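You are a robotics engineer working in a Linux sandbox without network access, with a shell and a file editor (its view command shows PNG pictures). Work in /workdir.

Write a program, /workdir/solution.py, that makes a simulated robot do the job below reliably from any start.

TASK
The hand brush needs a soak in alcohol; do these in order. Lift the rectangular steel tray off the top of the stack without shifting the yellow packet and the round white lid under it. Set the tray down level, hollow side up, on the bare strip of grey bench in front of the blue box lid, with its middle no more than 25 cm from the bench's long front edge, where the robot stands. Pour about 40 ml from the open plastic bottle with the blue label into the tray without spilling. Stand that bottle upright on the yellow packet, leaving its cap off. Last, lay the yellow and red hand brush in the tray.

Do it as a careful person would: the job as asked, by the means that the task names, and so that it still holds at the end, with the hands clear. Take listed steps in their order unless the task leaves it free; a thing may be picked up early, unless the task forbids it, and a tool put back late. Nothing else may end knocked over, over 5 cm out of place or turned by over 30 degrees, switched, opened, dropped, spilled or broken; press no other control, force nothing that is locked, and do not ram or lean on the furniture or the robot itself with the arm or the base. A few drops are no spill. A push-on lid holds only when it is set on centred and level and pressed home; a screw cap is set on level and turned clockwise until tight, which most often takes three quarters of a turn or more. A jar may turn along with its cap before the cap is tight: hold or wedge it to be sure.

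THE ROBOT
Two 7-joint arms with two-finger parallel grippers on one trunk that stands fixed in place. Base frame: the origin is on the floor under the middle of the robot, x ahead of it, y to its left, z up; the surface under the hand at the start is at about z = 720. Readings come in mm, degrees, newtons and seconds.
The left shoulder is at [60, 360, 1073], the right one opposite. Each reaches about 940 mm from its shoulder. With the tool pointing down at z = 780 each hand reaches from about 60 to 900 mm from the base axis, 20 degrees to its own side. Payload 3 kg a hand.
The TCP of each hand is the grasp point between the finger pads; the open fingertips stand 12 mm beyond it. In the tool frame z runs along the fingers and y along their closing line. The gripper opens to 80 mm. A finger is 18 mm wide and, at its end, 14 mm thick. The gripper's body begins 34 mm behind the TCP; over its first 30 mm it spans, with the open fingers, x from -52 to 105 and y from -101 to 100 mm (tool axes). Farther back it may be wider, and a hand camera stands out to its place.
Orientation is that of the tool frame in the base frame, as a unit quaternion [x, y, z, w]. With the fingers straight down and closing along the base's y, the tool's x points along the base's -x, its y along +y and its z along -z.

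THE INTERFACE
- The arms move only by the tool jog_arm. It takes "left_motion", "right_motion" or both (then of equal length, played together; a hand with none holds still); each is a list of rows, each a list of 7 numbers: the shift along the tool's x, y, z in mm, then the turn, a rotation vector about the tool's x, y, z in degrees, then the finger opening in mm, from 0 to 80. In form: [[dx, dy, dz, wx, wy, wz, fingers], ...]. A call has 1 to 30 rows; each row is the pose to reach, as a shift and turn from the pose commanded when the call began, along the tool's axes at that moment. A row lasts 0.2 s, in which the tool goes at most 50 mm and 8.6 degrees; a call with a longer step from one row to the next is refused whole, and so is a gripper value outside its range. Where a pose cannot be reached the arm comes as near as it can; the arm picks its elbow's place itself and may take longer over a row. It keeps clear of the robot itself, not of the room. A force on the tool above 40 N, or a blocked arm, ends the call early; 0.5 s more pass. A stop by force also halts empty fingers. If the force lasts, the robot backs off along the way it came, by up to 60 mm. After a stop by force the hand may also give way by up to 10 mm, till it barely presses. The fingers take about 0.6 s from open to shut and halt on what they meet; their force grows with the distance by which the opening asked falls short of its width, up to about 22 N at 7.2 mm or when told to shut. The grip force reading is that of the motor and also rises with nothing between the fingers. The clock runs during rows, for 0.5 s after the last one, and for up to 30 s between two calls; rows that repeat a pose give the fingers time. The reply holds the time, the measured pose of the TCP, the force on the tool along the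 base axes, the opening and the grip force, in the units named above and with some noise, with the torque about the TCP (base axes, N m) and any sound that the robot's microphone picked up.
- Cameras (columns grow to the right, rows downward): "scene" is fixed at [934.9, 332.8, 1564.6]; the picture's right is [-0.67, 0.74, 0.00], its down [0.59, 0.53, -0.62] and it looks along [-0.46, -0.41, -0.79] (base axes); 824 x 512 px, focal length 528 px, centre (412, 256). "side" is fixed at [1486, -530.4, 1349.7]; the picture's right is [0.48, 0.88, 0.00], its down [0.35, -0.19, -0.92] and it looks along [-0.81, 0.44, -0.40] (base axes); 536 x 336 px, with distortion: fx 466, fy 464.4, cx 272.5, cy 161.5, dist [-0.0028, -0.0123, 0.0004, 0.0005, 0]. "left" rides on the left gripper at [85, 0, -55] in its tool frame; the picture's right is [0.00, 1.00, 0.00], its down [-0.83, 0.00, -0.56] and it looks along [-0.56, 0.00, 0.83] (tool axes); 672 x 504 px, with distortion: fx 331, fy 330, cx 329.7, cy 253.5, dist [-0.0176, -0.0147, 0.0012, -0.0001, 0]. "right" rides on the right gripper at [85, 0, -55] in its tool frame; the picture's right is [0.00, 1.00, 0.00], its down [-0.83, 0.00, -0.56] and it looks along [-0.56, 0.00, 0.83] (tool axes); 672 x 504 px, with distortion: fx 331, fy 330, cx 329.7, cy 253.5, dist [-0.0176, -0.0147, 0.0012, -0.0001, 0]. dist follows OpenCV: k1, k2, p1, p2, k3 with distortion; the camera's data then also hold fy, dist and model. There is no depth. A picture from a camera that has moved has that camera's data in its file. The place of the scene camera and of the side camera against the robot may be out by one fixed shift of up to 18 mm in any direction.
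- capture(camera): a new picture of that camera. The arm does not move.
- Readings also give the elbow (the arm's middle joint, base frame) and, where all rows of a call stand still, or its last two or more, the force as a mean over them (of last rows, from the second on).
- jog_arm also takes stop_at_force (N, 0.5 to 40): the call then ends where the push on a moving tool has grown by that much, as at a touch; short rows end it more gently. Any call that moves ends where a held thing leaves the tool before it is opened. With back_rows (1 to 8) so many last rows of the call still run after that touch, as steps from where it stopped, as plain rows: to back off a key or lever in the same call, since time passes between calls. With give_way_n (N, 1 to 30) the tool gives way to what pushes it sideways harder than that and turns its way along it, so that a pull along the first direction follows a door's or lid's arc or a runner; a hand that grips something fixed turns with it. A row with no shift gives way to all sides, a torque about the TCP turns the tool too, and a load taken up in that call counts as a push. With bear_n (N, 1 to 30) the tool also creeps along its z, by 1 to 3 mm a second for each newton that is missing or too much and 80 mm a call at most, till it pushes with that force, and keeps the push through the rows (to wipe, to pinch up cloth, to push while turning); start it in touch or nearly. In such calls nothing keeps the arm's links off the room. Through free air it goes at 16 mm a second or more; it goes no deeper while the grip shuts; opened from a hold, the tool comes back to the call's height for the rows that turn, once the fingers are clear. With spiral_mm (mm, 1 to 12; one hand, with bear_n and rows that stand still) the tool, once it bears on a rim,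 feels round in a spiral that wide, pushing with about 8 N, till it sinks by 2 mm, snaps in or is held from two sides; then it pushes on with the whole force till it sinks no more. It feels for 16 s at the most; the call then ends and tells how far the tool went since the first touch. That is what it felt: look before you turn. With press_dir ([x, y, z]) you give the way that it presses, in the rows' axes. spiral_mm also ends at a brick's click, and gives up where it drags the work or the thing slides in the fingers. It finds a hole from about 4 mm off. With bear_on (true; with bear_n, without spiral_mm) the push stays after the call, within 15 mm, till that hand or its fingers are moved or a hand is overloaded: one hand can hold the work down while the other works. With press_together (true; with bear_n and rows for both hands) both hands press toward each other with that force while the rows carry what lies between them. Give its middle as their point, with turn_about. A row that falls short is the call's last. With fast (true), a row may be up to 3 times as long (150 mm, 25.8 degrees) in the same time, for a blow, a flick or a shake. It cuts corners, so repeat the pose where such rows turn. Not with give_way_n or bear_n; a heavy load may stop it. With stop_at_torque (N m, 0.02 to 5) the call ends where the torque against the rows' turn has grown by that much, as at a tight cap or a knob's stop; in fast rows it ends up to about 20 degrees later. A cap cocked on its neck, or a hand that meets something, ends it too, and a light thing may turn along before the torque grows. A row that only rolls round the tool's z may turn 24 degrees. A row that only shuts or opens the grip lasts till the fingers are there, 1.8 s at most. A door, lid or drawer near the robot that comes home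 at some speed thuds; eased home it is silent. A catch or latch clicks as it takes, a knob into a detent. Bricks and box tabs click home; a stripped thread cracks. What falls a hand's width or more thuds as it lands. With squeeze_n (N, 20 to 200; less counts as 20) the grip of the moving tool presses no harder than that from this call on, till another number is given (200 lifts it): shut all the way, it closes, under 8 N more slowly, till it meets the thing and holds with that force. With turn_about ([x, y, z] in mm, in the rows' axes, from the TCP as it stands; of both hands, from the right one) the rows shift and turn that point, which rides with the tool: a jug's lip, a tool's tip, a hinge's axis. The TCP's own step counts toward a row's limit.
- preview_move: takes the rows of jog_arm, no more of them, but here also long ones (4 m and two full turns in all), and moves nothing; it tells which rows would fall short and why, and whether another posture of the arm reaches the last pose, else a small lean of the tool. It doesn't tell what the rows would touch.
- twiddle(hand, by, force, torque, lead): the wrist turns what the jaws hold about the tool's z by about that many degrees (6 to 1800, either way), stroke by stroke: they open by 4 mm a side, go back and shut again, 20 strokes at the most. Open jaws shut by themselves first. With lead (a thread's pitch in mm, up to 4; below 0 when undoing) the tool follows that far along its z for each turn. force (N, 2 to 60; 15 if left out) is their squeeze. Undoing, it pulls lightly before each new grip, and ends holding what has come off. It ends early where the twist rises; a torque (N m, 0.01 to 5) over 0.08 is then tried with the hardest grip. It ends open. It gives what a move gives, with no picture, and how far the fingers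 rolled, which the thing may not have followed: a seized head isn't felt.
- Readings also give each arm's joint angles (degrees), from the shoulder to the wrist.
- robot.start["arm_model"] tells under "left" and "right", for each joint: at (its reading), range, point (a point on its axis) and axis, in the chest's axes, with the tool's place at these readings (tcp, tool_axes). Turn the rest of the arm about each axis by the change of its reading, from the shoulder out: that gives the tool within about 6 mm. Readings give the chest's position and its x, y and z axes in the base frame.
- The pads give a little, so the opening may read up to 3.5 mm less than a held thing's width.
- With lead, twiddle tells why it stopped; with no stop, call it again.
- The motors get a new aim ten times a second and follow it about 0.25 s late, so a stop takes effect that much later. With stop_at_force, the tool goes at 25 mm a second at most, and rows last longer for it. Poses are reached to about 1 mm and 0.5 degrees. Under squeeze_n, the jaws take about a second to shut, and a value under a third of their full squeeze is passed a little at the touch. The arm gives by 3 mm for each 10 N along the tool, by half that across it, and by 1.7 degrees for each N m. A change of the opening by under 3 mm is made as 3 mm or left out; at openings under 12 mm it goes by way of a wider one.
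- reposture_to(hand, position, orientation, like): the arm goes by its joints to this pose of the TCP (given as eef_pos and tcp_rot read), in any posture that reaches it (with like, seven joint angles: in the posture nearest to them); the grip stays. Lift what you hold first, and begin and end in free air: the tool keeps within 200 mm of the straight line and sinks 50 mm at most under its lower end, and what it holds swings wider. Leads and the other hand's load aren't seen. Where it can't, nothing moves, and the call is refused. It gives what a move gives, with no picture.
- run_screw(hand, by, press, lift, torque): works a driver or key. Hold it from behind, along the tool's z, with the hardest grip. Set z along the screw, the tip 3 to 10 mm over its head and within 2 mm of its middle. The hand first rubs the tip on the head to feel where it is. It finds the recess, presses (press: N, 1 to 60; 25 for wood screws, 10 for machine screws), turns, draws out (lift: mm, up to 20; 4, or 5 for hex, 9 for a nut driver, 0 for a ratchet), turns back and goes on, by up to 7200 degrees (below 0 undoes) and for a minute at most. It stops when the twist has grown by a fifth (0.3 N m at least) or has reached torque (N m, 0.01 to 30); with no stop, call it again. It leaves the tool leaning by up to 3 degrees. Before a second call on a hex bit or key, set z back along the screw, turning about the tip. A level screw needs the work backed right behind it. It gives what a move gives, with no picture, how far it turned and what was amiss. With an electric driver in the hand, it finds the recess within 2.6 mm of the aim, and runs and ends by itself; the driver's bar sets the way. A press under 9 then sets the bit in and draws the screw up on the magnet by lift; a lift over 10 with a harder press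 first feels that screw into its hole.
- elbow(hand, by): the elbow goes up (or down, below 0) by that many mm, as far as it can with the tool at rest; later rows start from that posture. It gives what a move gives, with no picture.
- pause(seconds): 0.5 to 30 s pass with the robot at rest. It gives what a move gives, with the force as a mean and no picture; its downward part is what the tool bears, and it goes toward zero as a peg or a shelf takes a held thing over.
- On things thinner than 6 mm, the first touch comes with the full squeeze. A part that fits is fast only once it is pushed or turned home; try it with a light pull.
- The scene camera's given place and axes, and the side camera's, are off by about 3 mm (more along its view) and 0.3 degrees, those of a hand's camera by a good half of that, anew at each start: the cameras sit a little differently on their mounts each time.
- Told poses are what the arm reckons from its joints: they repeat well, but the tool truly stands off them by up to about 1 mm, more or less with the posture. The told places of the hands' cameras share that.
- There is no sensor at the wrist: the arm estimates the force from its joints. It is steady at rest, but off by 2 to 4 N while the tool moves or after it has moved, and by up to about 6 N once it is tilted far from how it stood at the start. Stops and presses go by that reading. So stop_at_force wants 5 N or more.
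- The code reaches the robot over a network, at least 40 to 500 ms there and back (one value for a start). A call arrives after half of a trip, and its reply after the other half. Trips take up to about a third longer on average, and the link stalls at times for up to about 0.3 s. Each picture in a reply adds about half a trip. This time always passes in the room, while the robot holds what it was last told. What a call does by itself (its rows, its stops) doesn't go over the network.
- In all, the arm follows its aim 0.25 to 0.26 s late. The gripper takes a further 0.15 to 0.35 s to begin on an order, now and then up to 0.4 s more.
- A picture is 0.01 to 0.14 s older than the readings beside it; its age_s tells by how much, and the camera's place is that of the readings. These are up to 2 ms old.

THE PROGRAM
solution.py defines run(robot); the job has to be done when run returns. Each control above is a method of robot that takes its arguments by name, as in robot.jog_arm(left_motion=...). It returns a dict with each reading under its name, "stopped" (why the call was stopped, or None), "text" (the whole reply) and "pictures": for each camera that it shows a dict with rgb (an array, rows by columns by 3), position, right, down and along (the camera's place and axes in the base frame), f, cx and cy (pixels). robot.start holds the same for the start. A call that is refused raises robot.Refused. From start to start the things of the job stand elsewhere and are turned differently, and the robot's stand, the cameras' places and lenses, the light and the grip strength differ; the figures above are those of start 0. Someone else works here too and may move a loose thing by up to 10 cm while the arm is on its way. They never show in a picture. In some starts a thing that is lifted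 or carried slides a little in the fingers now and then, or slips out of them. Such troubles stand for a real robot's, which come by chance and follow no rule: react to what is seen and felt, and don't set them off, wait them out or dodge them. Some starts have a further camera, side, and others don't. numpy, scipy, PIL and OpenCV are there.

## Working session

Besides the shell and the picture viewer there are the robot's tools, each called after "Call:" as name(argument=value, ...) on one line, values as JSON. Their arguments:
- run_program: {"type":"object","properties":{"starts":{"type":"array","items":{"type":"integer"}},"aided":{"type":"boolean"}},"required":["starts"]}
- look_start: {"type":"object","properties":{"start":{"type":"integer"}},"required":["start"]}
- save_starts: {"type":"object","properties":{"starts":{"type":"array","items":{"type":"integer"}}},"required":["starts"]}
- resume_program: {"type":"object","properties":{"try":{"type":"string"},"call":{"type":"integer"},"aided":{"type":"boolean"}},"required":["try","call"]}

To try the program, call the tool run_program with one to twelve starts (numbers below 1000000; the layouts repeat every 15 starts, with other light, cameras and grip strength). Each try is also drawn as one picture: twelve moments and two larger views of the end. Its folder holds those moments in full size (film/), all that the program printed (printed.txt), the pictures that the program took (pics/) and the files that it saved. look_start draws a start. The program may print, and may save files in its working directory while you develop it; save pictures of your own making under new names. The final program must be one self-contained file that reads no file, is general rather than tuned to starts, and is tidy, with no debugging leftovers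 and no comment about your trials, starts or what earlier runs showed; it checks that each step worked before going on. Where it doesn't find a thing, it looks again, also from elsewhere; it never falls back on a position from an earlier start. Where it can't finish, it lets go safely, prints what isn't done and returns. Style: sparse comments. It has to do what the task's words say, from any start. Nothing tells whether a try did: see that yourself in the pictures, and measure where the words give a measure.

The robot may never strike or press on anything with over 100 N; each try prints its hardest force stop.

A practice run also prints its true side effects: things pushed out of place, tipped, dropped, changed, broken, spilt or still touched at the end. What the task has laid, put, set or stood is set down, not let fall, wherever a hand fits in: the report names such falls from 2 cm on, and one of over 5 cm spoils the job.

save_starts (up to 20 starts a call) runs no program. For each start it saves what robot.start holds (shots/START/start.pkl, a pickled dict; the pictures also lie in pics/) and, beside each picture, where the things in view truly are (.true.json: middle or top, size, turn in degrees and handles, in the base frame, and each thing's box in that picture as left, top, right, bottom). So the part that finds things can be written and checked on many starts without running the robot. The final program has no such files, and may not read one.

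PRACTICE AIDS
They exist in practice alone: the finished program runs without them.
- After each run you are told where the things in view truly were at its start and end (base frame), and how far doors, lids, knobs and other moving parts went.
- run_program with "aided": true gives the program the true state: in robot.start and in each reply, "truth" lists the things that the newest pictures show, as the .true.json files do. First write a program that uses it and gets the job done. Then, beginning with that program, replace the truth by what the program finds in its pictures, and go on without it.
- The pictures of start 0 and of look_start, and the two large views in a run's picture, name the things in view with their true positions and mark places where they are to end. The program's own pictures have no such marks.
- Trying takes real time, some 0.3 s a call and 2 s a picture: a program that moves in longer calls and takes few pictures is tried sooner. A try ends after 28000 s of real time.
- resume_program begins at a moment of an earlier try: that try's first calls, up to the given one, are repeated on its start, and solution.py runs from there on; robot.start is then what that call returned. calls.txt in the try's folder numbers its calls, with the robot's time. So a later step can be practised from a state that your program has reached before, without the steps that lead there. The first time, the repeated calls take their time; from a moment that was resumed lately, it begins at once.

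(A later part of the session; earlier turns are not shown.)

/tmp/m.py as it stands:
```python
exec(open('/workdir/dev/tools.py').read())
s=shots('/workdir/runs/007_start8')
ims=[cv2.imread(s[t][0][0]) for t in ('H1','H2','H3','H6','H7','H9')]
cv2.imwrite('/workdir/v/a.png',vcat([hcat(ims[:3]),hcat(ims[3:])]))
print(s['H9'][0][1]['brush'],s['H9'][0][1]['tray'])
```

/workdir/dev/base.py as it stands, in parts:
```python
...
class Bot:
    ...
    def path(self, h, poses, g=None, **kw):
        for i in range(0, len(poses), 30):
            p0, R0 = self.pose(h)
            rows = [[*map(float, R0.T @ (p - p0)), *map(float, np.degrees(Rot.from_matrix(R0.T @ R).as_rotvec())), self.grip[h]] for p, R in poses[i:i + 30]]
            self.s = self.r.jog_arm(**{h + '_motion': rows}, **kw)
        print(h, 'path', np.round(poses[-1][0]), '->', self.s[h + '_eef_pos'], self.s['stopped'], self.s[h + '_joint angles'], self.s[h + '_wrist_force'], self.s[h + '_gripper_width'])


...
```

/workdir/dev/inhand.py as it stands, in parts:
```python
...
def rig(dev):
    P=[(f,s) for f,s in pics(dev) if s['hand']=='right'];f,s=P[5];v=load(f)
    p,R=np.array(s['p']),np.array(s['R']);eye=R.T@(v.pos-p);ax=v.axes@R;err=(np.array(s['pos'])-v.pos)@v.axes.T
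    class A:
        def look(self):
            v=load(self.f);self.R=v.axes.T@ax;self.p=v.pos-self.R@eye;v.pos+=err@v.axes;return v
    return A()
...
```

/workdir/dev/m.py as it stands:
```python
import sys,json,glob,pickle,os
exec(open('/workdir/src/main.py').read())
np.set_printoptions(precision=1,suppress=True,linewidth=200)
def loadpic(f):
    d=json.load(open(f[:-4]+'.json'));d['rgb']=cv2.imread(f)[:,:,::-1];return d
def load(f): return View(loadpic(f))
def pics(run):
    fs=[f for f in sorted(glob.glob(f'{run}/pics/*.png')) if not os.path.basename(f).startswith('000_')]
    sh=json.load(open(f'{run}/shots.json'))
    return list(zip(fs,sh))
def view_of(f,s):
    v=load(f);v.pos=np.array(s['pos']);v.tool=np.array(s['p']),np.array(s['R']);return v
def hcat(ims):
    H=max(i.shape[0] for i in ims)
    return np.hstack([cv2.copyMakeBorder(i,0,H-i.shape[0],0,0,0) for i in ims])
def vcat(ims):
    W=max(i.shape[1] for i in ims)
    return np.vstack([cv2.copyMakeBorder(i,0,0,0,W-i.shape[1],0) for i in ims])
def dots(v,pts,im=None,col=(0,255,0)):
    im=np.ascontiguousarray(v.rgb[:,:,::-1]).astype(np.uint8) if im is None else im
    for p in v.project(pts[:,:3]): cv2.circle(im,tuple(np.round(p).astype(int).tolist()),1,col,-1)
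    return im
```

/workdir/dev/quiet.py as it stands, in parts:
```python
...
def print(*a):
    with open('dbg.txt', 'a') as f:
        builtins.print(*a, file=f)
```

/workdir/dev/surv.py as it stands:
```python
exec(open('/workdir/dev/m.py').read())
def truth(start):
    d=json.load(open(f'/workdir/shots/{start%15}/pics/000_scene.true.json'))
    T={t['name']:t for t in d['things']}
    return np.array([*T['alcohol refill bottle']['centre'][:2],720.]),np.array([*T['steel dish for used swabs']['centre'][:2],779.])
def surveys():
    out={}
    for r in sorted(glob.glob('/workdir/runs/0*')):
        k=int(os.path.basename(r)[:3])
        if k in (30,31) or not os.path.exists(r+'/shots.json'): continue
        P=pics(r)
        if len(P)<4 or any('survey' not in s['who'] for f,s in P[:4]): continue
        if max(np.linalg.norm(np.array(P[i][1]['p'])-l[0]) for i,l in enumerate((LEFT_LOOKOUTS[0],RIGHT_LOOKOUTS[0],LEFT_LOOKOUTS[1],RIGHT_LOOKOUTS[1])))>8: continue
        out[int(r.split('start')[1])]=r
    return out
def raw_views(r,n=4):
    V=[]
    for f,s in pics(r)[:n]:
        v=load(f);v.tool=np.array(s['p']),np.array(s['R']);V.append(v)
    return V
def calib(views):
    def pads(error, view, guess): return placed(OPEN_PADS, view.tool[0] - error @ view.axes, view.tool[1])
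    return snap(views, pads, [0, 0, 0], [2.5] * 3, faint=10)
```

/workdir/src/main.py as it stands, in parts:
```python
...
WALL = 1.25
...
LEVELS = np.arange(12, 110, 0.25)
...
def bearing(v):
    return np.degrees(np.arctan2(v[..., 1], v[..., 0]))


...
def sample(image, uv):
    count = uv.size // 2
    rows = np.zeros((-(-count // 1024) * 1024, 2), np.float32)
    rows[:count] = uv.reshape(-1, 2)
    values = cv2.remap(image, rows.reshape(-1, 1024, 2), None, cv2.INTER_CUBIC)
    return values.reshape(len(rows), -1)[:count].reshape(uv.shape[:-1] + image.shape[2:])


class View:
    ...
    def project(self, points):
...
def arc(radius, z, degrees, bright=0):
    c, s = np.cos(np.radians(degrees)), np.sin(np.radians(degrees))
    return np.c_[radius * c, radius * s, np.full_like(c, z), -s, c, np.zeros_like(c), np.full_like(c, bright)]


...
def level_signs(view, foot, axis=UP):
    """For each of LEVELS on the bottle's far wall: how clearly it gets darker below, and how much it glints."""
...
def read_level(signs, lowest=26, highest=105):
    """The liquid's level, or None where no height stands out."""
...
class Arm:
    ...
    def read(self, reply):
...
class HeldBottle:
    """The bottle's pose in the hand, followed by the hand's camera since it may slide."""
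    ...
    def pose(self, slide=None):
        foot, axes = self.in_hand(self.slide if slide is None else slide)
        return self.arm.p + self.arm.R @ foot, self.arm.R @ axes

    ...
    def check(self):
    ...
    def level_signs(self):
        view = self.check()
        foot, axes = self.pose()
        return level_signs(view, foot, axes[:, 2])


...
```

```bash
cd /workdir; sed -n 800,1160p src/main.py
```

```text
        self.right.shed(80, self.foot[2] + 90)
        self.right.move(self.right.p + 130 * UP)

    def put_bottle_back(self):
        if tilt_of(self.bottle.pose()[1]) > 15:
            self.tip(0, 3.7)
        self.carry_bottle(at_height(self.foot, CARRY_HEIGHT), self.bottle_heading())
        try:
            self.set_bottle_down(self.ground(self.foot), self.bottle_heading())
        except Retake:
            self.shed_bottle()

    def with_bottle(self, action):
        """Does the action with the bottle in hand, taking it anew if it slips or the tray has to be put right."""
        for _ in range(14):
            try:
                if self.bottle is None:
                    if self.tray_astray():
                        self.place_tray()
                    self.take_bottle()
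                if not self.bottle.loose() and not self.tray_astray():
                    return action()
                self.put_bottle_back()
            except Retake:
                pass
            except Dropped:
                self.shed_bottle()
                self.locate_bottle()
        raise Failed('the bottle keeps slipping')

    def carry_bottle(self, foot, heading):
        """Carries the bottle upright, round the back of the stack rather than over it."""
        here, axes = self.bottle.pose()
        spots = [foot]
        if min(apart(here, self.stack), apart(foot, self.stack)) > 60:
            a, b = bearing(here - self.stack), bearing(foot - self.stack)
            turns = sorted((t for t in (-45, 0, 45) if min(a, b) + 10 < t < max(a, b) - 10), reverse=bool(a > b))
            spots = [at_height(self.stack + 140 * flat(t), foot[2]) for t in turns] + spots
        headings = np.linspace(bearing(axes[:, 0]), heading, len(spots) + 1)[1:]
        self.right.follow([self.bottle.hand_for(p, rot(UP, h)) for p, h in zip(spots, headings)], step=20, turn=4)

    def watch_from(self, offset):
        p = at_height(self.tray, 945) + [15, 150, 0] + offset
        if np.linalg.norm(p - self.left.p) > 15:
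            self.left.go(p, downward(-90))

    def spot_tray(self, view):
        found = find_tray([view], self.tray, 130, [BENCH + RIM_HEIGHT], least=0.33)
        if found:
            self.tray, self.tray_axes = found
        return bool(found)

    def watch_tray(self):
        """Looks for the tray on the bench with the left hand; tells how far it has moved."""
        before = self.tray
        for offset in ([0, 0, 0], [70, 0, 30], [-20, 30, 70]):
            self.watch_from(offset)
            if self.spot_tray(self.left.look()):
                return apart(before, self.tray)
        raise Failed('the tray is not where it was set down')

    def pouring(self, tilt):
        """The bottle's pose at this tilt: upright beside the tray, and from 50 degrees on with its lip over it."""
        ahead = flat(POUR_HEADING)
        axes = rot(UP, POUR_HEADING) @ rot([0, 1, 0], tilt)
        floor = 24 if apart(self.tray - 155 * ahead, self.stack) > 110 else 50
        t, early = math.radians(tilt), max(0, 1 - tilt / 50)
        z = max(150 * math.cos(t) + 13 * math.sin(t) + floor, 42) + 32 * early
        lip = at_height(self.tray, BENCH + z) - (5 + 100 * early) * ahead
        return lip - axes @ [14, 0, 150], axes

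    def tilt_now(self):
        axis = self.bottle.pose()[1][:, 2]
        return math.degrees(math.atan2(axis @ flat(POUR_HEADING), axis[2]))

    def tip(self, end, pace):
        start = self.tilt_now()
        tilts = np.linspace(start, end, math.ceil(abs(end - start) / pace) + 1)
        self.right.follow([self.bottle.hand_for(*self.pouring(t)) for t in (*tilts[1:], end)], step=20, turn=4.5)

    def drain(self, goal):
        """Tips the bottle to the goal tilt and lets it run out; gives up if it slides in the fingers."""
        for short, pace in ((36, 4), (20, 2), (8, 1.5), (3, 0.8), (0, 0.6)):
            self.tip(goal - short, pace)
            self.bottle.check()
            if self.bottle.slid or short == 36 and self.watch_tray() > 8:
                return False
        self.right.pause(5)
        self.bottle.check()
        return not self.bottle.slid

    def settled_signs(self):
        """Holds the bottle upright and looks at its level."""
        self.bottle.check()
        self.right.move(*self.bottle.hand_for(*self.pouring(0)), step=10, turn=2)
        self.right.pause(2)
        return [self.bottle.level_signs() for _ in range(2)]

    def check_for_pouring(self):
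        self.watch_tray()
        if self.bottle.loose() or self.tray_astray():
            raise Retake('the bottle or the tray has shifted')

    def dose(self):
        self.check_for_pouring()
        self.carry_bottle(self.pouring(0)[0], POUR_HEADING)
        for _ in range(4):
            self.signs += self.settled_signs()
            self.first_level = self.first_level or read_level(self.signs)
            if self.first_level:
                break
        else:
            raise Failed('the level in the bottle cannot be read')
        wanted = self.first_level - DOSE_ML / ML_PER_MM
        goal = tilt_leaving(wanted)
        for _ in range(8):
            self.check_for_pouring()
            drained = self.drain(goal)
            self.tip(0, 3.7)
            level = read_level(self.settled_signs(), wanted - 12, self.first_level + 3)
            missing = (level - wanted) * ML_PER_MM if level else 0 if drained else DOSE_ML
            if missing < (6 if drained else 1):
                return level or wanted
            if drained:
                goal += min(1.0, 0.7 * (tilt_leaving(wanted) - tilt_leaving(level)))
        raise Failed('too little ran out of the bottle')

    def pour(self):
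        level = self.with_bottle(self.dose)
        print(f'Poured about {(self.first_level - level) * ML_PER_MM:.0f} ml.')

    def set_bottle_down(self, spot, heading):
        """Stands the bottle on the spot and backs off; gives the pictures taken on the way."""
        arm, upright = self.right, rot(UP, heading)
        self.bottle.check()
        arm.move(*self.bottle.hand_for(spot + 9 * UP, upright), step=8, turn=2)
        self.bottle.check()
        arm.lower(*self.bottle.hand_for(spot, upright))
        arm.set_fingers(80)
        self.bottle, p, views = None, arm.p, []
        for back, up in ((60, 5), (110, 25), (150, 30)):
            arm.move(p - back * flat(heading) + up * UP, step=15)
            views.append(arm.look())
        return views

    def bring_to_packet(self):
        spot = at_height(self.stack, PACKET_TOP)
        for offset in ([0, 0, 0], [0, 0, 0], [60, 0, 50], [-20, -30, 80], [0, -70, 110]):
            self.carry_bottle(at_height(spot, CARRY_HEIGHT), STAND_HEADING)
            self.watch_from(offset)
            packet = find_packet(self.left.look(), spot)
            if packet is not None and apart(packet, spot) < 12:
                break
            spot = spot if packet is None else packet
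        else:
            raise Failed('the yellow packet was not found')
        return spot, self.set_bottle_down(spot, STAND_HEADING)

    def stand_bottle(self):
        spot, views = self.with_bottle(self.bring_to_packet)
        foot, fit = snap(views, standing_bottle, spot, [4, 4, 1])
        self.right.go(*RIGHT_PARK)
        if fit < 0.22 or apart(foot, spot) > 15:
            raise Failed('the bottle is not seen upright on the packet')

    def locate_brush(self, near):
        """The brush's grip and head direction, and the view that shows them."""
        arm = self.left
        for lookout in (None, ([560, 180, 1060], downward(-10, 5)), ([480, 300, 1070], downward(-60)),
                        ([640, 60, 1040], downward(-30))):
            if lookout:
                arm.travel(*lookout)
                found = find_brush(arm.look(), np.array([650, 150, BENCH + BRUSH_TOP]), 450)
                near = found and found[0]
            if near is None:
                continue
            poses = [(at_height(near + [dx, -15, 0], 925), downward(-10)) for dx in (-35, 20, -90, -140)]
            for pose in [pose for pose in poses if pose[0][0] > 370 and arm.reaches(*pose)][:1]:
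                arm.travel(*pose)
                view = arm.look()
                found = find_brush(view, at_height(near, BENCH + BRUSH_TOP), 220)
                if found:
                    return *found, view
        raise Failed('the brush was not found')

    def brush_grasp(self, grip, head):
        """The hand's pose across the brush's head, slanted no more than its reach demands."""
        bottom = max(grip[2] - BRUSH_TOP, BENCH)
        middle = at_height(grip + 32 * head, bottom + BRUSH_TOP - 2.5)
        # Where the tray's wall runs between the fingers, their tips stay above it.
        rim = np.abs((placed(RIM, self.tray, self.tray_axes)[:, :3] - middle) @ rot(UP, bearing(head)))
        floor = max(bottom, BENCH + RIM_HEIGHT + 2) if np.any((rim[:, 0] < 15) & (rim[:, 1] < 39)) else bottom
        shoulder = self.left.chain.points[1]
        outward = unit(at_height(middle - shoulder, 0))
        side = np.sign(np.cross(head, -UP) @ outward)
        ways = sorted((1, -1), key=lambda s: abs(wrapped(bearing(s * head) + 50)))
        slants = [(0, 0)] * (apart(middle, shoulder) < 600) + [(12, 7), (13, 12), (15, 13), (17, 14), (20, 14), (23, 17)]
        for lean, swing in slants:
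            for way in ways:
                R = rot(head, lean * side) @ downward(bearing(way * head), swing)
                tips = grid([-9, 9], [-35, 35], [12]) @ R[2]
                p = middle + R[:, 2] * (max(floor + 1 - tips.min(), bottom + 17) - middle[2]) / R[2, 2]
                if self.left.reaches(p + 3 * outward, R):
                    return p, R
        raise Failed('the brush is out of reach')

    def take_brush(self, grip, head, first):
        """Closes in on the brush and grips it; gives its grip's middle and its head's direction."""
        arm = self.left
        for back, opening in ((120, 80), (45, 42)):
            p, R = self.brush_grasp(grip, head)
            arm.opening = opening
            arm.move(p - back * R[:, 2], R, step=25)
            view = arm.look()
            found = find_brush(view, grip, 160)
            if not found:
                return None
            rays = np.array([(point - v.pos) / (point - v.pos)[2] for point, v in ((grip, first), (found[0], view))])
            split = rays[0] - rays[1]
            rise = split @ (found[0] - grip) / (split @ split + 0.02)
            rise = np.clip(rise, BENCH - grip[2], 60) if abs(rise) > 9 else 0
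            grip, before = found[0] + rise * rays[1], grip + rise * rays[0]
            if apart(grip, before) > 8 or found[1] @ head < 0.97:
                return None
            head = found[1]
        arm.move(*self.brush_grasp(grip, head), step=6, stop_at_force=12)
        return (grip, head) if arm.grasp(20, 40) else None

    def bristle_side(self):
        """For a brush that is held by its faces: along which sign of the tool's y the bristles point."""
        spots = grid(np.arange(-20, 20.0), np.arange(-11, 12.0), [0])
        view = self.left.look()
        back = sample(view.coloured(['red', 'yellow']), view.project(self.left.p + spots @ self.left.R.T))
        return -np.sign(back @ spots[:, 1])

    def brush_release(self, grip, head):
        """The hand's pose that lays the held brush lengthwise into the tray."""
        arm = self.left
        lengthwise = self.tray_axes[:, 0] * np.sign(self.tray_axes[1, 0] * (arm.R[:, 0] @ head))
        turn = rot(UP, bearing(lengthwise) - bearing(head))
        held = arm.p - at_height(grip, max(grip[2] - BRUSH_TOP, BENCH))
        p, R = at_height(self.tray, BENCH + 3) - 54 * lengthwise + turn @ held, turn @ arm.R
        axis, lean = lean_of(R)
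        if arm.width < 26:
            # It lay on its side; let go leaning, with the handle on the rim, it rolls onto its bristles.
            side = self.bristle_side()
            for roll in (31, 27, 23, 19):
                pose = p + 12 * UP - 8 * side * np.cross(axis, UP), rot(axis, lean + side * roll) @ R
                if arm.reaches(*pose):
                    return pose
        elif grip[2] < BENCH + 13:
            # It lay on its back, so the handle has to slope up over the rim.
            p, R = p + 11 * UP, rot(np.cross(UP, lengthwise), 10) @ R
        # The brush may settle flat against the leaning pads, so half of the lean is taken back.
        return p, rot(axis, lean / 2) @ R

    def carry_brush(self, grip, head):
        arm = self.left
        goal, R = self.brush_release(grip, head)
        arm.move(arm.p + 20 * UP, step=6)
        # The hand swings upright under its wrist as it rises.
        upright = rot(*lean_of(arm.R)) @ arm.R
        arm.move(arm.p - 170 * arm.R[:, 2] + 110 * upright[:, 2], upright, step=15)
        short = (arm.p - goal) * min(1, 220 / (apart(arm.p, goal) + 1))
        arm.follow([(at_height(goal + short, arm.p[2]), R), (goal + 28 * UP, R), (goal + 14 * UP, R)], step=22)
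        arm.lower(goal, R)

    def turn_brush_over(self, grip, head):
        """Swings the brush end over end by its handle; it pivots in the pads once its tip bears on the tray."""
        arm, heading = self.left, bearing(head)
        p, R = at_height(grip - 32 * head, BENCH + 25), downward(heading, 20)
        arm.opening = 50
        arm.follow([(p - 60 * R[:, 2], R), (p, R)], step=12)
        if arm.grasp(24, 40):
            inward = self.tray_axes[:, 0] * np.sign(self.tray_axes[:, 0] @ head)
            tip = at_height(self.tray + 30 * inward, BENCH + 2)
            swing = [(tip + 138 * (math.sin(t) * UP - math.cos(t) * inward), sideways(bearing(inward), dip))
                     for t, dip in zip(np.radians(np.linspace(68, 11, 12)), np.linspace(0, 60, 12))]
            above = swing[0][0] + 35 * UP
            try:
                arm.follow([(p + 50 * UP, R), (above, downward(heading + 90)), (above, swing[0][1])], step=12)
                arm.follow(swing + [(swing[-1][0] + 23 * inward, swing[-1][1])], step=6, turn=3, stop_at_force=20)
                arm.set_fingers(50)
            except Dropped:
                arm.shed(50, BENCH + 30)
        arm.withdraw(900)
        arm.go(arm.p + 30 * UP, downward(0))

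    def brush_in_tray(self):
        """Whether the brush lies flat in the tray; from its back it is first turned onto its bristles."""
        for turns_left in (2, 1, 0):
            self.left.go(at_height(self.tray + [0, 30, 0], 930), downward(-90))
            view = self.left.look()
            if not self.spot_tray(view):
                self.watch_tray()
            found = find_brush(view, self.tray + 11 * UP, 160)
            if not found:
                return False
            grip, head = found
            middle, tip = (np.abs((grip + d * head - self.tray) @ self.tray_axes) for d in (30, 105))
            span = np.arange(-20, 21)[:, None]
            on_its_side = sample(view.coloured(['red']), view.project(grip + span * np.cross(UP, head))).sum() < 18
            if on_its_side or max(middle[0] / 45, middle[1] / 25, tip[0] / 62, tip[1] / 32) > 1:
                return False
            face = grip + grid(np.arange(50, 91), np.arange(-6, 7), [0]) @ rot(UP, bearing(head)).T
            on_its_back = sample(view.coloured(['yellow']), view.project(face)).mean() < 0.65
            if not (on_its_back and turns_left and head @ (self.stack - self.tray) > 0):
                return True
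            self.turn_brush_over(grip, head)

    def lay_brush(self):
        arm, near = self.left, None
        self.watch_tray()
        for _ in range(10):
            grip, head, view = self.locate_brush(near)
            held, near = self.take_brush(grip, head, view), grip
            if held:
                try:
                    self.carry_brush(*held)
                    arm.set_fingers(44)
                except Dropped:
                    arm.shed(44, BENCH + 23)
                near = arm.p
            arm.withdraw(900)
            if apart(near, self.tray) < 80 and self.brush_in_tray():
                arm.go(*LEFT_PARK)
                return
        raise Failed('the brush did not come to lie flat in the tray')

    def let_go(self):
        """Sets down whatever is still held."""
        if self.right.held_width:
            self.put_bottle_back()
        if self.left.held_width:
            self.left.shed(self.left.width + 18, BENCH + 14)
            self.left.withdraw(900)


def run(robot):
    job = Job(robot)
    steps = [('find the things', job.survey),
             ('move the tray from the stack to the bench', job.place_tray),
             ('pour the alcohol', job.pour),
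             ('stand the bottle on the packet', job.stand_bottle),
             ('lay the brush in the tray', job.lay_brush)]
    for k, (_, step) in enumerate(steps):
        try:
            step()
        except (Failed, robot.Refused) as reason:
            print(f'Stopped: {reason}. Not done: {"; ".join(name for name, _ in steps[k:])}.')
            try:
                job.let_go()
            except (Failed, robot.Refused) as trouble:
                print(f'Could not set everything down: {trouble}.')
            return
    print('All steps are done.')
```

```bash
cd /workdir; cat dev/replay.py; cat dev/inhand.py; cat src/debug.py; ls runs | tail -40
```

```text
exec(open('/workdir/dev/surv.py').read())
def replay(run,dev,first,heading=None):
    P=[(f,s) for f,s in pics(dev) if s['hand']=='right'];f,s=P[5];v=load(f)
    p,R=np.array(s['p']),np.array(s['R']);eye=R.T@(v.pos-p);ax=v.axes@R;err=(np.array(s['pos'])-v.pos)@v.axes.T
    class A:
        def look(self):
            v=load(self.f);self.R=v.axes.T@ax;self.p=v.pos-self.R@eye;v.pos+=err@v.axes;return v
    a=A();fs=[f for f in sorted(glob.glob(run+'/pics/*_right.png')) if int(os.path.basename(f)[:3])>=first]
    a.f=fs[0];a.look();B=truth(int(run.split('start')[1]))[0]
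    b=HeldBottle(a,B,bearing(a.R[:,2]))
    for f in fs[:int(sys.argv[4])]:
        a.f=f
        try: v=b.check()
        except Retake: print(os.path.basename(f)[:3],'lost');break
        foot,axes=b.pose();t=math.degrees(math.atan2(axes[:,2]@flat(POUR_HEADING),axes[2,2]))
        raw=snap([v],b.outline,b.slide,[3,1,3,4,1],5)
        lv=read_level([level_signs(v,foot,axes[:,2])]) if tilt_of(axes)<3 else ''
        print(os.path.basename(f)[:3],'tilt %.2f'%t,b.slide,'raw %.2f fit %.2f'%(raw[0][3],raw[1]),'SLID' if b.slid else '',lv)
replay(sys.argv[1],sys.argv[2],int(sys.argv[3]))
exec(open('/workdir/dev/surv.py').read())
def rig(dev):
    P=[(f,s) for f,s in pics(dev) if s['hand']=='right'];f,s=P[5];v=load(f)
    p,R=np.array(s['p']),np.array(s['R']);eye=R.T@(v.pos-p);ax=v.axes@R;err=(np.array(s['pos'])-v.pos)@v.axes.T
    class A:
        def look(self):
            v=load(self.f);self.R=v.axes.T@ax;self.p=v.pos-self.R@eye;v.pos+=err@v.axes;return v
    return A()
if __name__=='__main__' and len(sys.argv)==1:
    a=rig('runs/060_start40164'); r='runs/059_start40164/pics/'
    a.f=r+'131_right.png';a.look();b=HeldBottle(a,truth(40164)[0],bearing(a.R[:,2]));b.check()
    ims=[]
    for n in ('143','165'):
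        a.f=r+n+'_right.png';v=b.check();v=b.check();print(n,b.slide)
        foot,axes=b.pose()
        im=cv2.resize(cv2.imread(a.f),None,fx=2,fy=2,interpolation=cv2.INTER_CUBIC)
        im=np.clip((im.astype(float)-130)*2+130,0,255).astype(np.uint8)
        for p in v.project(b.outline(b.slide,v,b.slide)[:,:3]): cv2.circle(im,tuple((p*2+.5).astype(int).tolist()),1,(0,0,255),-1)
        for L,c in ((65.5,(0,255,0)),(48,(255,0,0)),(35,(0,255,255))):
            for p in v.project(placed(arc(25.65,L,np.arange(-90,91,15.)),foot,axes)[:,:3]): cv2.circle(im,tuple((p*2+.5).astype(int).tolist()),1,c,-1)
        ims.append(im[320:1008,380:940])
        for ang in np.arange(-8,7,1.):
            x,fit=snap([v],b.outline,np.r_[b.slide[:3],ang,b.slide[4]],[1,0.5,1,0.01,0.5],5)
            print('  ',ang,x,round(fit,3))
    cv2.imwrite('v/a.png',hcat(ims))


import json as _json, os as _os, pickle as _pickle, sys as _sys
_log = open('dbg.txt', 'a')
def _say(*a):
    print(*a, file=_log, flush=True)
def _fmt(x):
    if isinstance(x, (tuple, list)): return '(' + ', '.join(_fmt(y) for y in x) + ')'
    if isinstance(x, np.ndarray):
        if x.shape == (3, 3): return 'R%s' % np.round(Rot.from_matrix(x).as_euler('ZYX', degrees=True), 1).tolist()
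        return str(np.round(x, 2).tolist()) if x.size < 8 else 'arr'
    if isinstance(x, float): return '%.2f' % x
    return 'view' if isinstance(x, View) else str(x)
def _wrap(owner, name):
    f = getattr(owner, name) if not isinstance(owner, dict) else owner[name]
    def g(*a, **k):
        r = f(*a, **k)
        _say('  >', name, _fmt(r))
        return r
    owner.__setitem__(name, g) if isinstance(owner, dict) else setattr(owner, name, g)
for _n in ('find_tray', 'find_bottle', 'find_packet', 'find_brush', 'find_front_edge', 'read_level', 'tilt_leaving'): _wrap(globals(), _n)
for _n in ('tray_grasp', 'carry_tray', 'approach_bottle', 'take_brush', 'brush_in_tray', 'drain', 'watch_tray'): _wrap(Job, _n)
_snap = snap
def snap(*a, **k):
    r = _snap(*a, **k)
    who = _sys._getframe(1).f_code.co_name
    if who not in ('<listcomp>', 'find_tray', 'find_bottle'): _say('    snap', who, _fmt(r))
    else: _fits.append(round(float(r[1]), 2))
    return r
_fits = []
def _depth():
    n, f = 0, _sys._getframe(1)
    while f: n, f = n + 1, f.f_back
    return n
_read = Arm.read
def _read2(self, reply):
    n = self.name
    if _fits: _say('    fits', sorted(_fits)[::-1][:5]); _fits.clear()
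    who = [f for f in (_sys._getframe(i).f_code.co_name for i in range(1, 7) if _depth() > i) if f not in ('follow', 'move', '_read2', 'g')][0]
    if who != 'look': _say(f"{reply['time']:.0f} {n[0]} {who} {np.round(reply[n + '_eef_pos']).astype(int).tolist()} q={np.round(reply[n + '_joint angles']).astype(int).tolist()} w={reply[n + '_gripper_width']:.1f}", str(reply['stopped'] or '')[:90])
    _read(self, reply)
Arm.read = _read2
_look = Arm.look
_shots = []
def _look2(self):
    v = _look(self)
    who = [_sys._getframe(i).f_code.co_name for i in range(1, 4)]
    _shots.append(dict(who=who, hand=self.name, pos=v.pos.tolist(), p=self.p.tolist(), R=self.R.tolist()))
    _json.dump(_shots, open('shots.json', 'w'))
    _say('    pic', len(_shots), self.name)
    return v
Arm.look = _look2
_ls = level_signs
_walls = []
def level_signs(view, foot, axis=UP):
    wall = arc(26.9 - WALL, 0, bearing(foot - view.pos) + np.arange(-85, 86.0))[:, :3]
    g = sample(view.grey, view.project(foot + wall + LEVELS[::-2, None, None] * axis / axis[2]))
    s = _ls(view, foot, axis)
    _walls.append((np.clip((g - np.median(g)) * 4 + 128, 0, 255).astype(np.uint8), s, _sys._getframe(2).f_code.co_name))
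    _pickle.dump(_walls, open('walls.pkl', 'wb'))
    return s
_sbd = Job.set_bottle_down
def _sbd2(self, spot, heading):
    views = _sbd(self, spot, heading)
    foot, fit = _snap(views, standing_bottle, spot, [4, 4, 1])
    _say('FINAL LEVEL', end_level := read_level([level_signs(v, foot) for v in views]))
    return views
Job.set_bottle_down = _sbd2

_lower = Arm.lower
def _lower2(self, p, R):
    if self.name == 'left': self.look()
    return _lower(self, p, R)
Arm.lower = _lower2

_tip = Job.tip
def _tip2(self, end, pace):
    z = self.right.R[:, 2]
    _say('    tilt %.2f hand %.2f slide %.2f -> %.2f' % (self.tilt_now(), math.degrees(math.atan2(-z[2], z @ flat(POUR_HEADING))), self.bottle.slide[3], end))
    return _tip(self, end, pace)
Job.tip = _tip2
for _n in ('brush_release',): _wrap(Job, _n)
050_start141
050_start142
050_start143
050_start144
050_start145
050_start146
051_start30147
051_start30148
051_start30149
051_start30150
051_start30151
051_start30152
051_start30153
051_start30154
051_start30155
051_start30156
051_start30157
051_start30158
053_start20143
053_start30148
053_start30158
053_start69
054_start69
055_start69
056_start30
057_start30
058_start30158
059_start40159
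059_start40160
059_start40161
059_start40162
059_start40163
059_start40164
059_start40165
059_start40166
059_start40167
059_start40168
059_start40169
059_start40170
060_start40164
```

View /workdir/v/a.png

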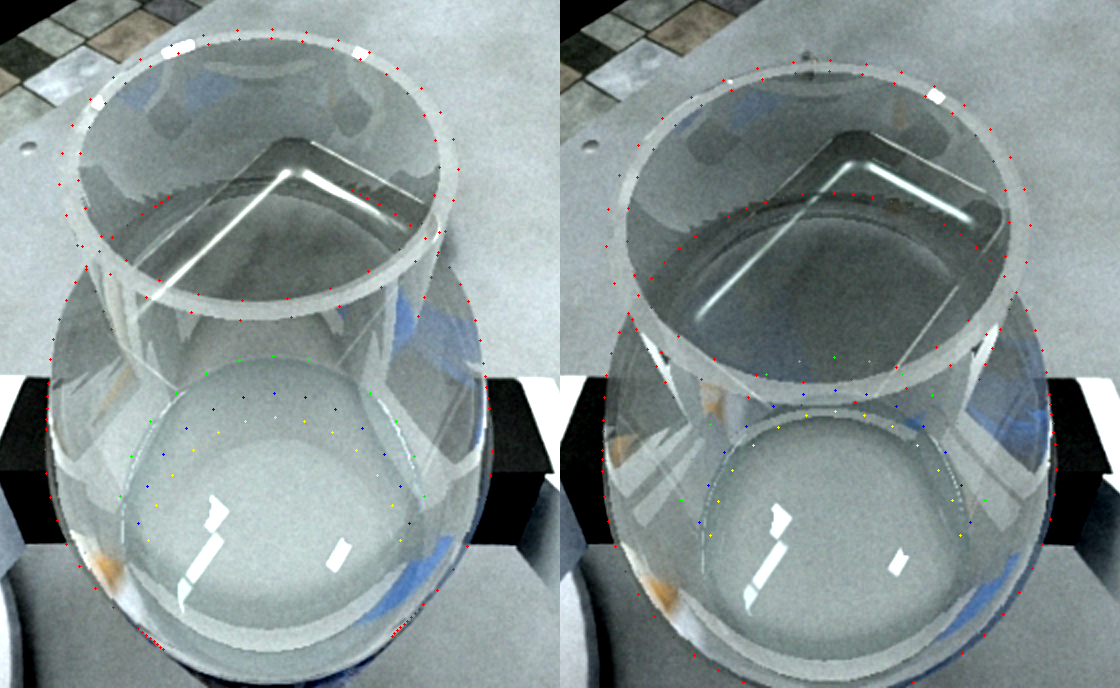

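```bash
cd /workdir; cat dev/surv.py; cat dev/walls.py; cat dev/sum.py; cat runs/059_start40164/printed.txt; sed -n 1,400p runs/059_start40164/calls.txt | cut -c1-110 | sed -n 40,110p
```

```text
exec(open('/workdir/dev/m.py').read())
def truth(start):
    d=json.load(open(f'/workdir/shots/{start%15}/pics/000_scene.true.json'))
    T={t['name']:t for t in d['things']}
    return np.array([*T['alcohol refill bottle']['centre'][:2],720.]),np.array([*T['steel dish for used swabs']['centre'][:2],779.])
def surveys():
    out={}
    for r in sorted(glob.glob('/workdir/runs/0*')):
        k=int(os.path.basename(r)[:3])
        if k in (30,31) or not os.path.exists(r+'/shots.json'): continue
        P=pics(r)
        if len(P)<4 or any('survey' not in s['who'] for f,s in P[:4]): continue
        if max(np.linalg.norm(np.array(P[i][1]['p'])-l[0]) for i,l in enumerate((LEFT_LOOKOUTS[0],RIGHT_LOOKOUTS[0],LEFT_LOOKOUTS[1],RIGHT_LOOKOUTS[1])))>8: continue
        out[int(r.split('start')[1])]=r
    return out
def raw_views(r,n=4):
    V=[]
    for f,s in pics(r)[:n]:
        v=load(f);v.tool=np.array(s['p']),np.array(s['R']);V.append(v)
    return V
def calib(views):
    def pads(error, view, guess): return placed(OPEN_PADS, view.tool[0] - error @ view.axes, view.tool[1])
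    return snap(views, pads, [0, 0, 0], [2.5] * 3, faint=10)
exec(open('/workdir/dev/m.py').read())
rows=[]
for r in sys.argv[1:]:
    W=pickle.load(open(r+'/walls.pkl','rb'));ims=[]
    for im,s,who in W:
        im=cv2.cvtColor(cv2.resize(im[:,25:-25],(100,int(len(im)*1.5)),interpolation=cv2.INTER_CUBIC),cv2.COLOR_GRAY2BGR)
        for z in range(20,110,10):
            y=int((LEVELS[-1]-z)*3);cv2.line(im,(0,y),(5,y),(0,255,0),1)
            if not ims: cv2.putText(im,str(z),(6,y+4),0,0.35,(0,255,0))
        L=read_level([s])
        if L: y=int((LEVELS[-1]-L)*3);cv2.line(im,(90,y),(100,y),(0,0,255),1);cv2.putText(im,str(L),(50,12),0,0.4,(0,0,255))
        cv2.putText(im,who[:7],(0,len(im)-4),0,0.4,(255,128,0))
        ims.append(im)
    cv2.putText(ims[0],r.split('start')[-1],(0,12),0,0.5,(0,255,255))
    rows.append(hcat(ims))
cv2.imwrite('/workdir/v/a.png',vcat(rows))
import sys,re,glob
for r in sorted(sum([glob.glob(a) for a in sys.argv[1:]],[]),key=lambda r:(r.split('_')[0],int(r.split('start')[1]))):
    try: t=open(r+'/dbg.txt').read()
    except OSError: continue
    lv=re.findall(r'read_level (\S+)',t);fin=re.findall(r'FINAL LEVEL (\S+)',t)
    tips=re.findall(r'tilt (\S+) hand (\S+) slide (\S+) -> 0.00',t)
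    first=[l for l in lv if l!='None'][:1]
    ml=(float(first[0])-float(fin[-1]))*2.067 if first and fin and fin[-1]!='None' else float('nan')
    print(r.split('/')[-1],'ml %.0f'%ml,'levels',','.join(lv),'goal',re.findall(r'tilt_leaving (\S+)',t)[:1],'tips',[(a,c) for a,b,c in tips],
      'tries t%d b%d br%d'%tuple(len(re.findall('> '+k,t)) for k in('carry_tray','approach_bottle','take_brush')),'drops',t.count('left the tool'),'bw',re.findall(r' l (?:carry_brush|lower) .* w=([1-9]\d\.\d)',t)[::4])
Poured about 63 ml.
All steps are done.
40 50.1 s capture
41 51.5 s jog_arm
42 52.9 s jog_arm
43 53.1 s capture
44 53.4 s capture
45 59.9 s jog_arm
46 60.1 s capture
47 61.5 s jog_arm
48 64.1 s pause
49 64.2 s capture
50 64.5 s capture
51 64.8 s capture
52 71.4 s jog_arm
53 71.5 s capture
54 73.7 s jog_arm
55 73.9 s capture
56 76.6 s jog_arm
57 78.3 s jog_arm
58 79.9 s jog_arm
59 80.0 s capture
60 81.5 s jog_arm
61 81.7 s capture
62 83.0 s jog_arm
63 83.1 s capture
64 84.5 s jog_arm
65 84.6 s capture
66 86.0 s jog_arm
67 86.1 s capture
68 87.6 s jog_arm
69 87.7 s capture
70 89.3 s jog_arm
71 89.4 s capture
72 91.5 s jog_arm
73 91.6 s capture
74 94.2 s jog_arm
75 94.4 s capture
76 94.7 s capture
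77 96.0 s jog_arm
78 97.5 s jog_arm
79 97.6 s capture
80 98.0 s capture
81 104.5 s jog_arm
82 104.7 s capture
83 105.8 s jog_arm
84 108.5 s pause
85 108.6 s capture
86 108.9 s capture
87 109.2 s capture
88 115.8 s jog_arm
89 115.9 s capture
90 117.9 s jog_arm
91 118.0 s capture
92 120.6 s jog_arm
93 122.2 s jog_arm
94 124.0 s jog_arm
95 124.1 s capture
96 125.6 s jog_arm
97 125.8 s capture
98 127.1 s jog_arm
99 127.2 s capture
100 128.5 s jog_arm
101 128.7 s capture
102 130.0 s jog_arm
103 130.2 s capture
104 131.6 s jog_arm
105 131.7 s capture
106 133.2 s jog_arm
107 133.3 s capture
108 135.4 s jog_arm
109 135.6 s capture
110 137.7 s jog_arm
```

```bash
cd /workdir; cat dev/m.py; ls runs/*/walls.pkl | wc -l; python3 dev/sum.py 'runs/04[0-9]_*' 'runs/03[2-9]_*' | cut -c1-200 | head -150
```

```text
import sys,json,glob,pickle,os
exec(open('/workdir/src/main.py').read())
np.set_printoptions(precision=1,suppress=True,linewidth=200)
def loadpic(f):
    d=json.load(open(f[:-4]+'.json'));d['rgb']=cv2.imread(f)[:,:,::-1];return d
def load(f): return View(loadpic(f))
def pics(run):
    fs=[f for f in sorted(glob.glob(f'{run}/pics/*.png')) if not os.path.basename(f).startswith('000_')]
    sh=json.load(open(f'{run}/shots.json'))
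    return list(zip(fs,sh))
def view_of(f,s):
    v=load(f);v.pos=np.array(s['pos']);v.tool=np.array(s['p']),np.array(s['R']);return v
def hcat(ims):
    H=max(i.shape[0] for i in ims)
    return np.hstack([cv2.copyMakeBorder(i,0,H-i.shape[0],0,0,0) for i in ims])
def vcat(ims):
    W=max(i.shape[1] for i in ims)
    return np.vstack([cv2.copyMakeBorder(i,0,0,0,W-i.shape[1],0) for i in ims])
def dots(v,pts,im=None,col=(0,255,0)):
    im=np.ascontiguousarray(v.rgb[:,:,::-1]).astype(np.uint8) if im is None else im
    for p in v.project(pts[:,:3]): cv2.circle(im,tuple(np.round(p).astype(int).tolist()),1,col,-1)
    return im
135
034_start95 ml 38 levels 77.50,58.00,59.25 goal ['83.11'] tips [('83.12', '-1.66')] tries t1 b1 br1 drops 0 bw ['29.2']
034_start98 ml 39 levels 58.75,38.25,39.75 goal ['87.72'] tips [('87.89', '0.27')] tries t1 b1 br1 drops 0 bw ['29.1']
035_start60 ml 38 levels 56.50,43.25,37.75,38.00 goal ['87.02'] tips [('86.76', '-0.00'), ('88.42', '0.04')] tries t1 b1 br1 drops 0 bw ['29.2']
035_start71 ml 41 levels 75.75,75.50,61.50,55.75,56.00 goal ['82.39'] tips [('82.58', '-0.34'), ('83.76', '-0.28')] tries t1 b2 br1 drops 0 bw ['29.4']
035_start73 ml 49 levels 72.00,71.50,59.00,49.00,48.50 goal ['83.23'] tips [('46.93', '0.19'), ('83.20', '0.19'), ('84.91', '0.23')] tries t1 b1 br1 drops 0 bw ['29.2', '28.7']
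035_start75 ml 37 levels 63.75,49.75,45.25,45.75 goal ['85.22'] tips [('85.08', '0.28'), ('86.39', '0.38')] tries t1 b1 br1 drops 0 bw ['29.3']
035_start77 ml 43 levels 74.75,59.75,58.25,53.50,54.00 goal ['82.57'] tips [('82.36', '0.13'), ('83.35', '1.21'), ('83.71', '1.26')] tries t1 b1 br1 drops 0 bw ['29.1']
035_start83 ml 42 levels 73.25,56.75,56.75,51.25,52.75 goal ['82.93'] tips [('83.21', '0.04'), ('83.94', '0.08'), ('84.38', '0.16')] tries t1 b1 br1 drops 0 bw ['29.2']
035_start95 ml 39 levels 77.75,60.75,58.00,58.75 goal ['81.85'] tips [('82.02', '0.45'), ('82.79', '0.61')] tries t1 b1 br1 drops 0 bw ['29.3', '29.2']
035_start98 ml 34 levels 58.75,40.75,42.50 goal ['86.45'] tips [('86.83', '0.23')] tries t1 b1 br1 drops 0 bw ['29.1']
036_start102 ml 40 levels 60.75,41.00,41.25 goal ['87.21'] tips [('87.07', '0.02')] tries t1 b1 br1 drops 0 bw ['29.0']
036_start103 ml nan levels  goal [] tips [] tries t0 b0 br0 drops 0 bw []
036_start104 ml 34 levels 75.00,58.00,58.75 goal ['83.71'] tips [('83.56', '0.15')] tries t1 b1 br1 drops 0 bw ['29.2']
036_start105 ml 42 levels 74.50,53.25,54.25 goal ['83.83'] tips [('84.01', '0.09')] tries t1 b1 br1 drops 0 bw ['29.2']
036_start106 ml 43 levels 66.75,45.25,45.75 goal ['85.71'] tips [('85.96', '0.26')] tries t1 b1 br1 drops 0 bw ['29.1', '28.5']
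036_start107 ml 42 levels 71.25,70.00,71.75,49.50,50.75 goal ['84.62'] tips [('63.38', '1.49'), ('84.78', '0.25')] tries t2 b2 br1 drops 1 bw ['29.1', '29.1']
036_start108 ml 37 levels 58.75,41.00,41.00 goal ['87.72'] tips [('87.73', '-0.02')] tries t1 b1 br1 drops 0 bw ['29.5']
036_start109 ml 35 levels 62.75,46.00,46.00 goal ['86.70'] tips [('86.82', '0.02')] tries t1 b1 br1 drops 0 bw ['29.4']
036_start110 ml 41 levels 69.25,49.25,49.25 goal ['85.10'] tips [('85.34', '-0.06')] tries t1 b1 br1 drops 0 bw ['29.2']
036_start111 ml 33 levels 65.75,49.00,49.75 goal ['85.96'] tips [('85.81', '0.09')] tries t1 b1 br1 drops 0 bw ['29.4']
037_start103 ml 37 levels 59.75,43.00,41.75 goal ['87.46'] tips [('87.25', '-0.01')] tries t1 b1 br1 drops 0 bw ['29.4']
037_start112 ml 44 levels 78.25,57.00,57.00 goal ['82.93'] tips [('83.17', '0.14')] tries t1 b1 br1 drops 0 bw ['29.4']
037_start113 ml 36 levels 77.75,59.00,60.25 goal ['83.05'] tips [('82.87', '0.10')] tries t1 b1 br1 drops 0 bw ['28.8', '28.7']
037_start114 ml 36 levels 71.25,54.00,53.75 goal ['84.62'] tips [('84.73', '-3.52')] tries t1 b1 br1 drops 0 bw ['29.3', '28.9']
037_start115 ml 41 levels 57.00,38.50,37.00 goal ['88.17'] tips [('88.28', '-0.08')] tries t1 b1 br1 drops 0 bw ['29.4']
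037_start116 ml 45 levels 61.00,39.50,39.25 goal ['87.14'] tips [('87.72', '0.19')] tries t1 b1 br1 drops 0 bw ['29.7']
037_start117 ml 40 levels 73.25,53.00,53.75 goal ['84.13'] tips [('84.03', '0.31')] tries t1 b1 br1 drops 0 bw ['29.4']
037_start118 ml 39 levels 70.25,51.25,51.25 goal ['84.86'] tips [('85.09', '-0.07')] tries t1 b1 br1 drops 0 bw ['29.4']
037_start119 ml 44 levels 71.25,50.50,50.00 goal ['84.62'] tips [('84.60', '0.10')] tries t1 b1 br1 drops 0 bw ['29.2']
037_start120 ml 40 levels 65.25,45.25,46.00 goal ['86.08'] tips [('86.20', '0.20')] tries t1 b1 br1 drops 0 bw ['29.2']
037_start121 ml 36 levels 63.00,45.25,45.75 goal ['86.64'] tips [('86.67', '0.16')] tries t1 b1 br1 drops 0 bw ['29.4']
037_start122 ml 35 levels 76.00,58.25,59.25 goal ['83.47'] tips [('83.24', '0.20')] tries t1 b1 br1 drops 0 bw ['29.2']
040_start20143 ml nan levels  goal [] tips [] tries t0 b0 br1 drops 0 bw ['22.8']
041_start20143 ml nan levels  goal [] tips [] tries t0 b0 br1 drops 0 bw ['22.8']
042_start20143 ml nan levels  goal [] tips [] tries t0 b0 br1 drops 0 bw ['27.8']
043_start49 ml nan levels  goal [] tips [] tries t0 b0 br1 drops 0 bw ['22.6']
044_start20143 ml nan levels  goal [] tips [] tries t0 b0 br1 drops 0 bw ['29.7', '29.7']
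045_start69 ml nan levels  goal [] tips [] tries t0 b0 br1 drops 0 bw ['22.7']
046_start5 ml nan levels  goal [] tips [] tries t0 b0 br1 drops 0 bw ['22.3']
047_start9 ml nan levels  goal [] tips [] tries t0 b0 br1 drops 0 bw ['22.6']
048_start20135 ml 39 levels 75.50,56.25,56.75 goal ['83.59'] tips [('83.57', '-3.22')] tries t1 b1 br1 drops 0 bw ['29.1']
048_start20137 ml 40 levels 64.25,44.75,44.75 goal ['86.33'] tips [('86.35', '0.29')] tries t1 b1 br1 drops 0 bw ['29.4', '29.2']
049_start112 ml 79 levels 78.25,71.00,65.50,57.75,54.25,46.00,38.50,40.00 goal ['78.21'] tips [('80.39', '0.04'), ('81.73', '0.09'), ('83.23', '0.17'), ('84.61', '0.24'), ('86.14', '0.31'), ('87.70', 
049_start113 ml 84 levels 77.75,71.00,63.00,57.00,50.00,42.75,38.25,37.00 goal ['78.33'] tips [('80.25', '3.34'), ('81.75', '3.43'), ('83.16', '3.57'), ('84.88', '-0.56'), ('86.42', '-0.62'), ('87.75'
049_start117 ml 84 levels 73.25,64.50,57.75,53.50,42.00,41.00,31.75,32.50 goal ['79.46'] tips [('81.49', '0.31'), ('82.66', '0.32'), ('84.29', '0.37'), ('86.11', '0.42'), ('87.18', '0.43'), ('89.09', 
049_start119 ml 77 levels 71.00,62.75,53.25,51.50,41.75,38.00,33.00,33.75 goal ['80.01'] tips [('81.84', '0.28'), ('83.64', '0.28'), ('84.87', '0.34'), ('86.50', '0.35'), ('88.03', '0.37'), ('89.27', 
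049_start122 ml nan levels 76.00,69.00,59.50,56.75,46.50,43.75,34.75,None goal ['78.78'] tips [('80.61', '0.22'), ('82.37', '0.31'), ('83.47', '0.39'), ('85.35', '0.42'), ('86.59', '0.52'), ('88.23', 
```

```bash
cd /workdir; cat > dev/rimmask.py <<'E'
sys_argv=__import__('sys').argv; sys_argv.append('x')
exec(open('/workdir/dev/inhand.py').read())
a=rig('runs/060_start40164'); r='runs/059_start40164/pics/'
a.f=r+'131_right.png';a.look();b=HeldBottle(a,truth(40164)[0],bearing(a.R[:,2]));b.check()
ims=[]
for n in ('143','165','166'):
    a.f=r+n+'_right.png'
    if not os.path.exists(a.f): print('no',n);continue
    v=b.check();v=b.check();print(n,b.slide)
    foot,axes=b.pose();axis=axes[:,2]
    wall = arc(26.9 - WALL, 0, bearing(foot - v.pos) + np.arange(-85, 86.0))[:, :3]
    P=foot + wall + LEVELS[::-1, None, None] * axis / axis[2]
    g = sample(v.grey, v.project(P))
    e=axes.T@(v.pos-foot);Q=(P-foot)@axes
    k=(150-e[2])/(Q[...,2]-e[2]);rr=np.linalg.norm((e+k[...,None]*(Q-e))[...,:2],axis=2)
    im=cv2.cvtColor(np.clip((g - np.median(g)) * 4 + 128, 0, 255).astype(np.uint8),cv2.COLOR_GRAY2BGR)
    for R_,c in ((12.65,(0,0,255)),(13.95,(0,0,255)),(15,(0,255,0)),(16,(255,0,0))): im[(np.abs(rr-R_)<0.03)]=c
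    s=level_signs(v,foot,axis)
    pl=np.zeros((len(LEVELS),120,3),np.uint8)
    for row,c in zip(s,((0,255,0),(0,128,255))):
        for i,x in enumerate(row[::-1]): pl[i,int(np.clip(30+x*35,0,119))]=c
    for z in range(20,110,10): cv2.putText(pl,str(z),(95,int((LEVELS[-1]-z)*4)+4),0,0.4,(255,255,255))
    ims+= [im,pl]; print(read_level([s]),e)
cv2.imwrite('v/a.png',cv2.resize(hcat(ims),None,fx=1.7,fy=1.7))
E
python3 dev/rimmask.py
```

```text
143 [-0.5 -1.2 -0.4  0.1 -0.3]
64.75 [-32.9  -1.6 183.8]
165 [-2.  -1.1 -4.8  2.9 -0.3]
34.75 [-26.6  -1.5 185.5]
166 [-2.  -1.2 -4.8  2.9 -0.3]
34.75 [-26.6  -1.5 185.5]
```

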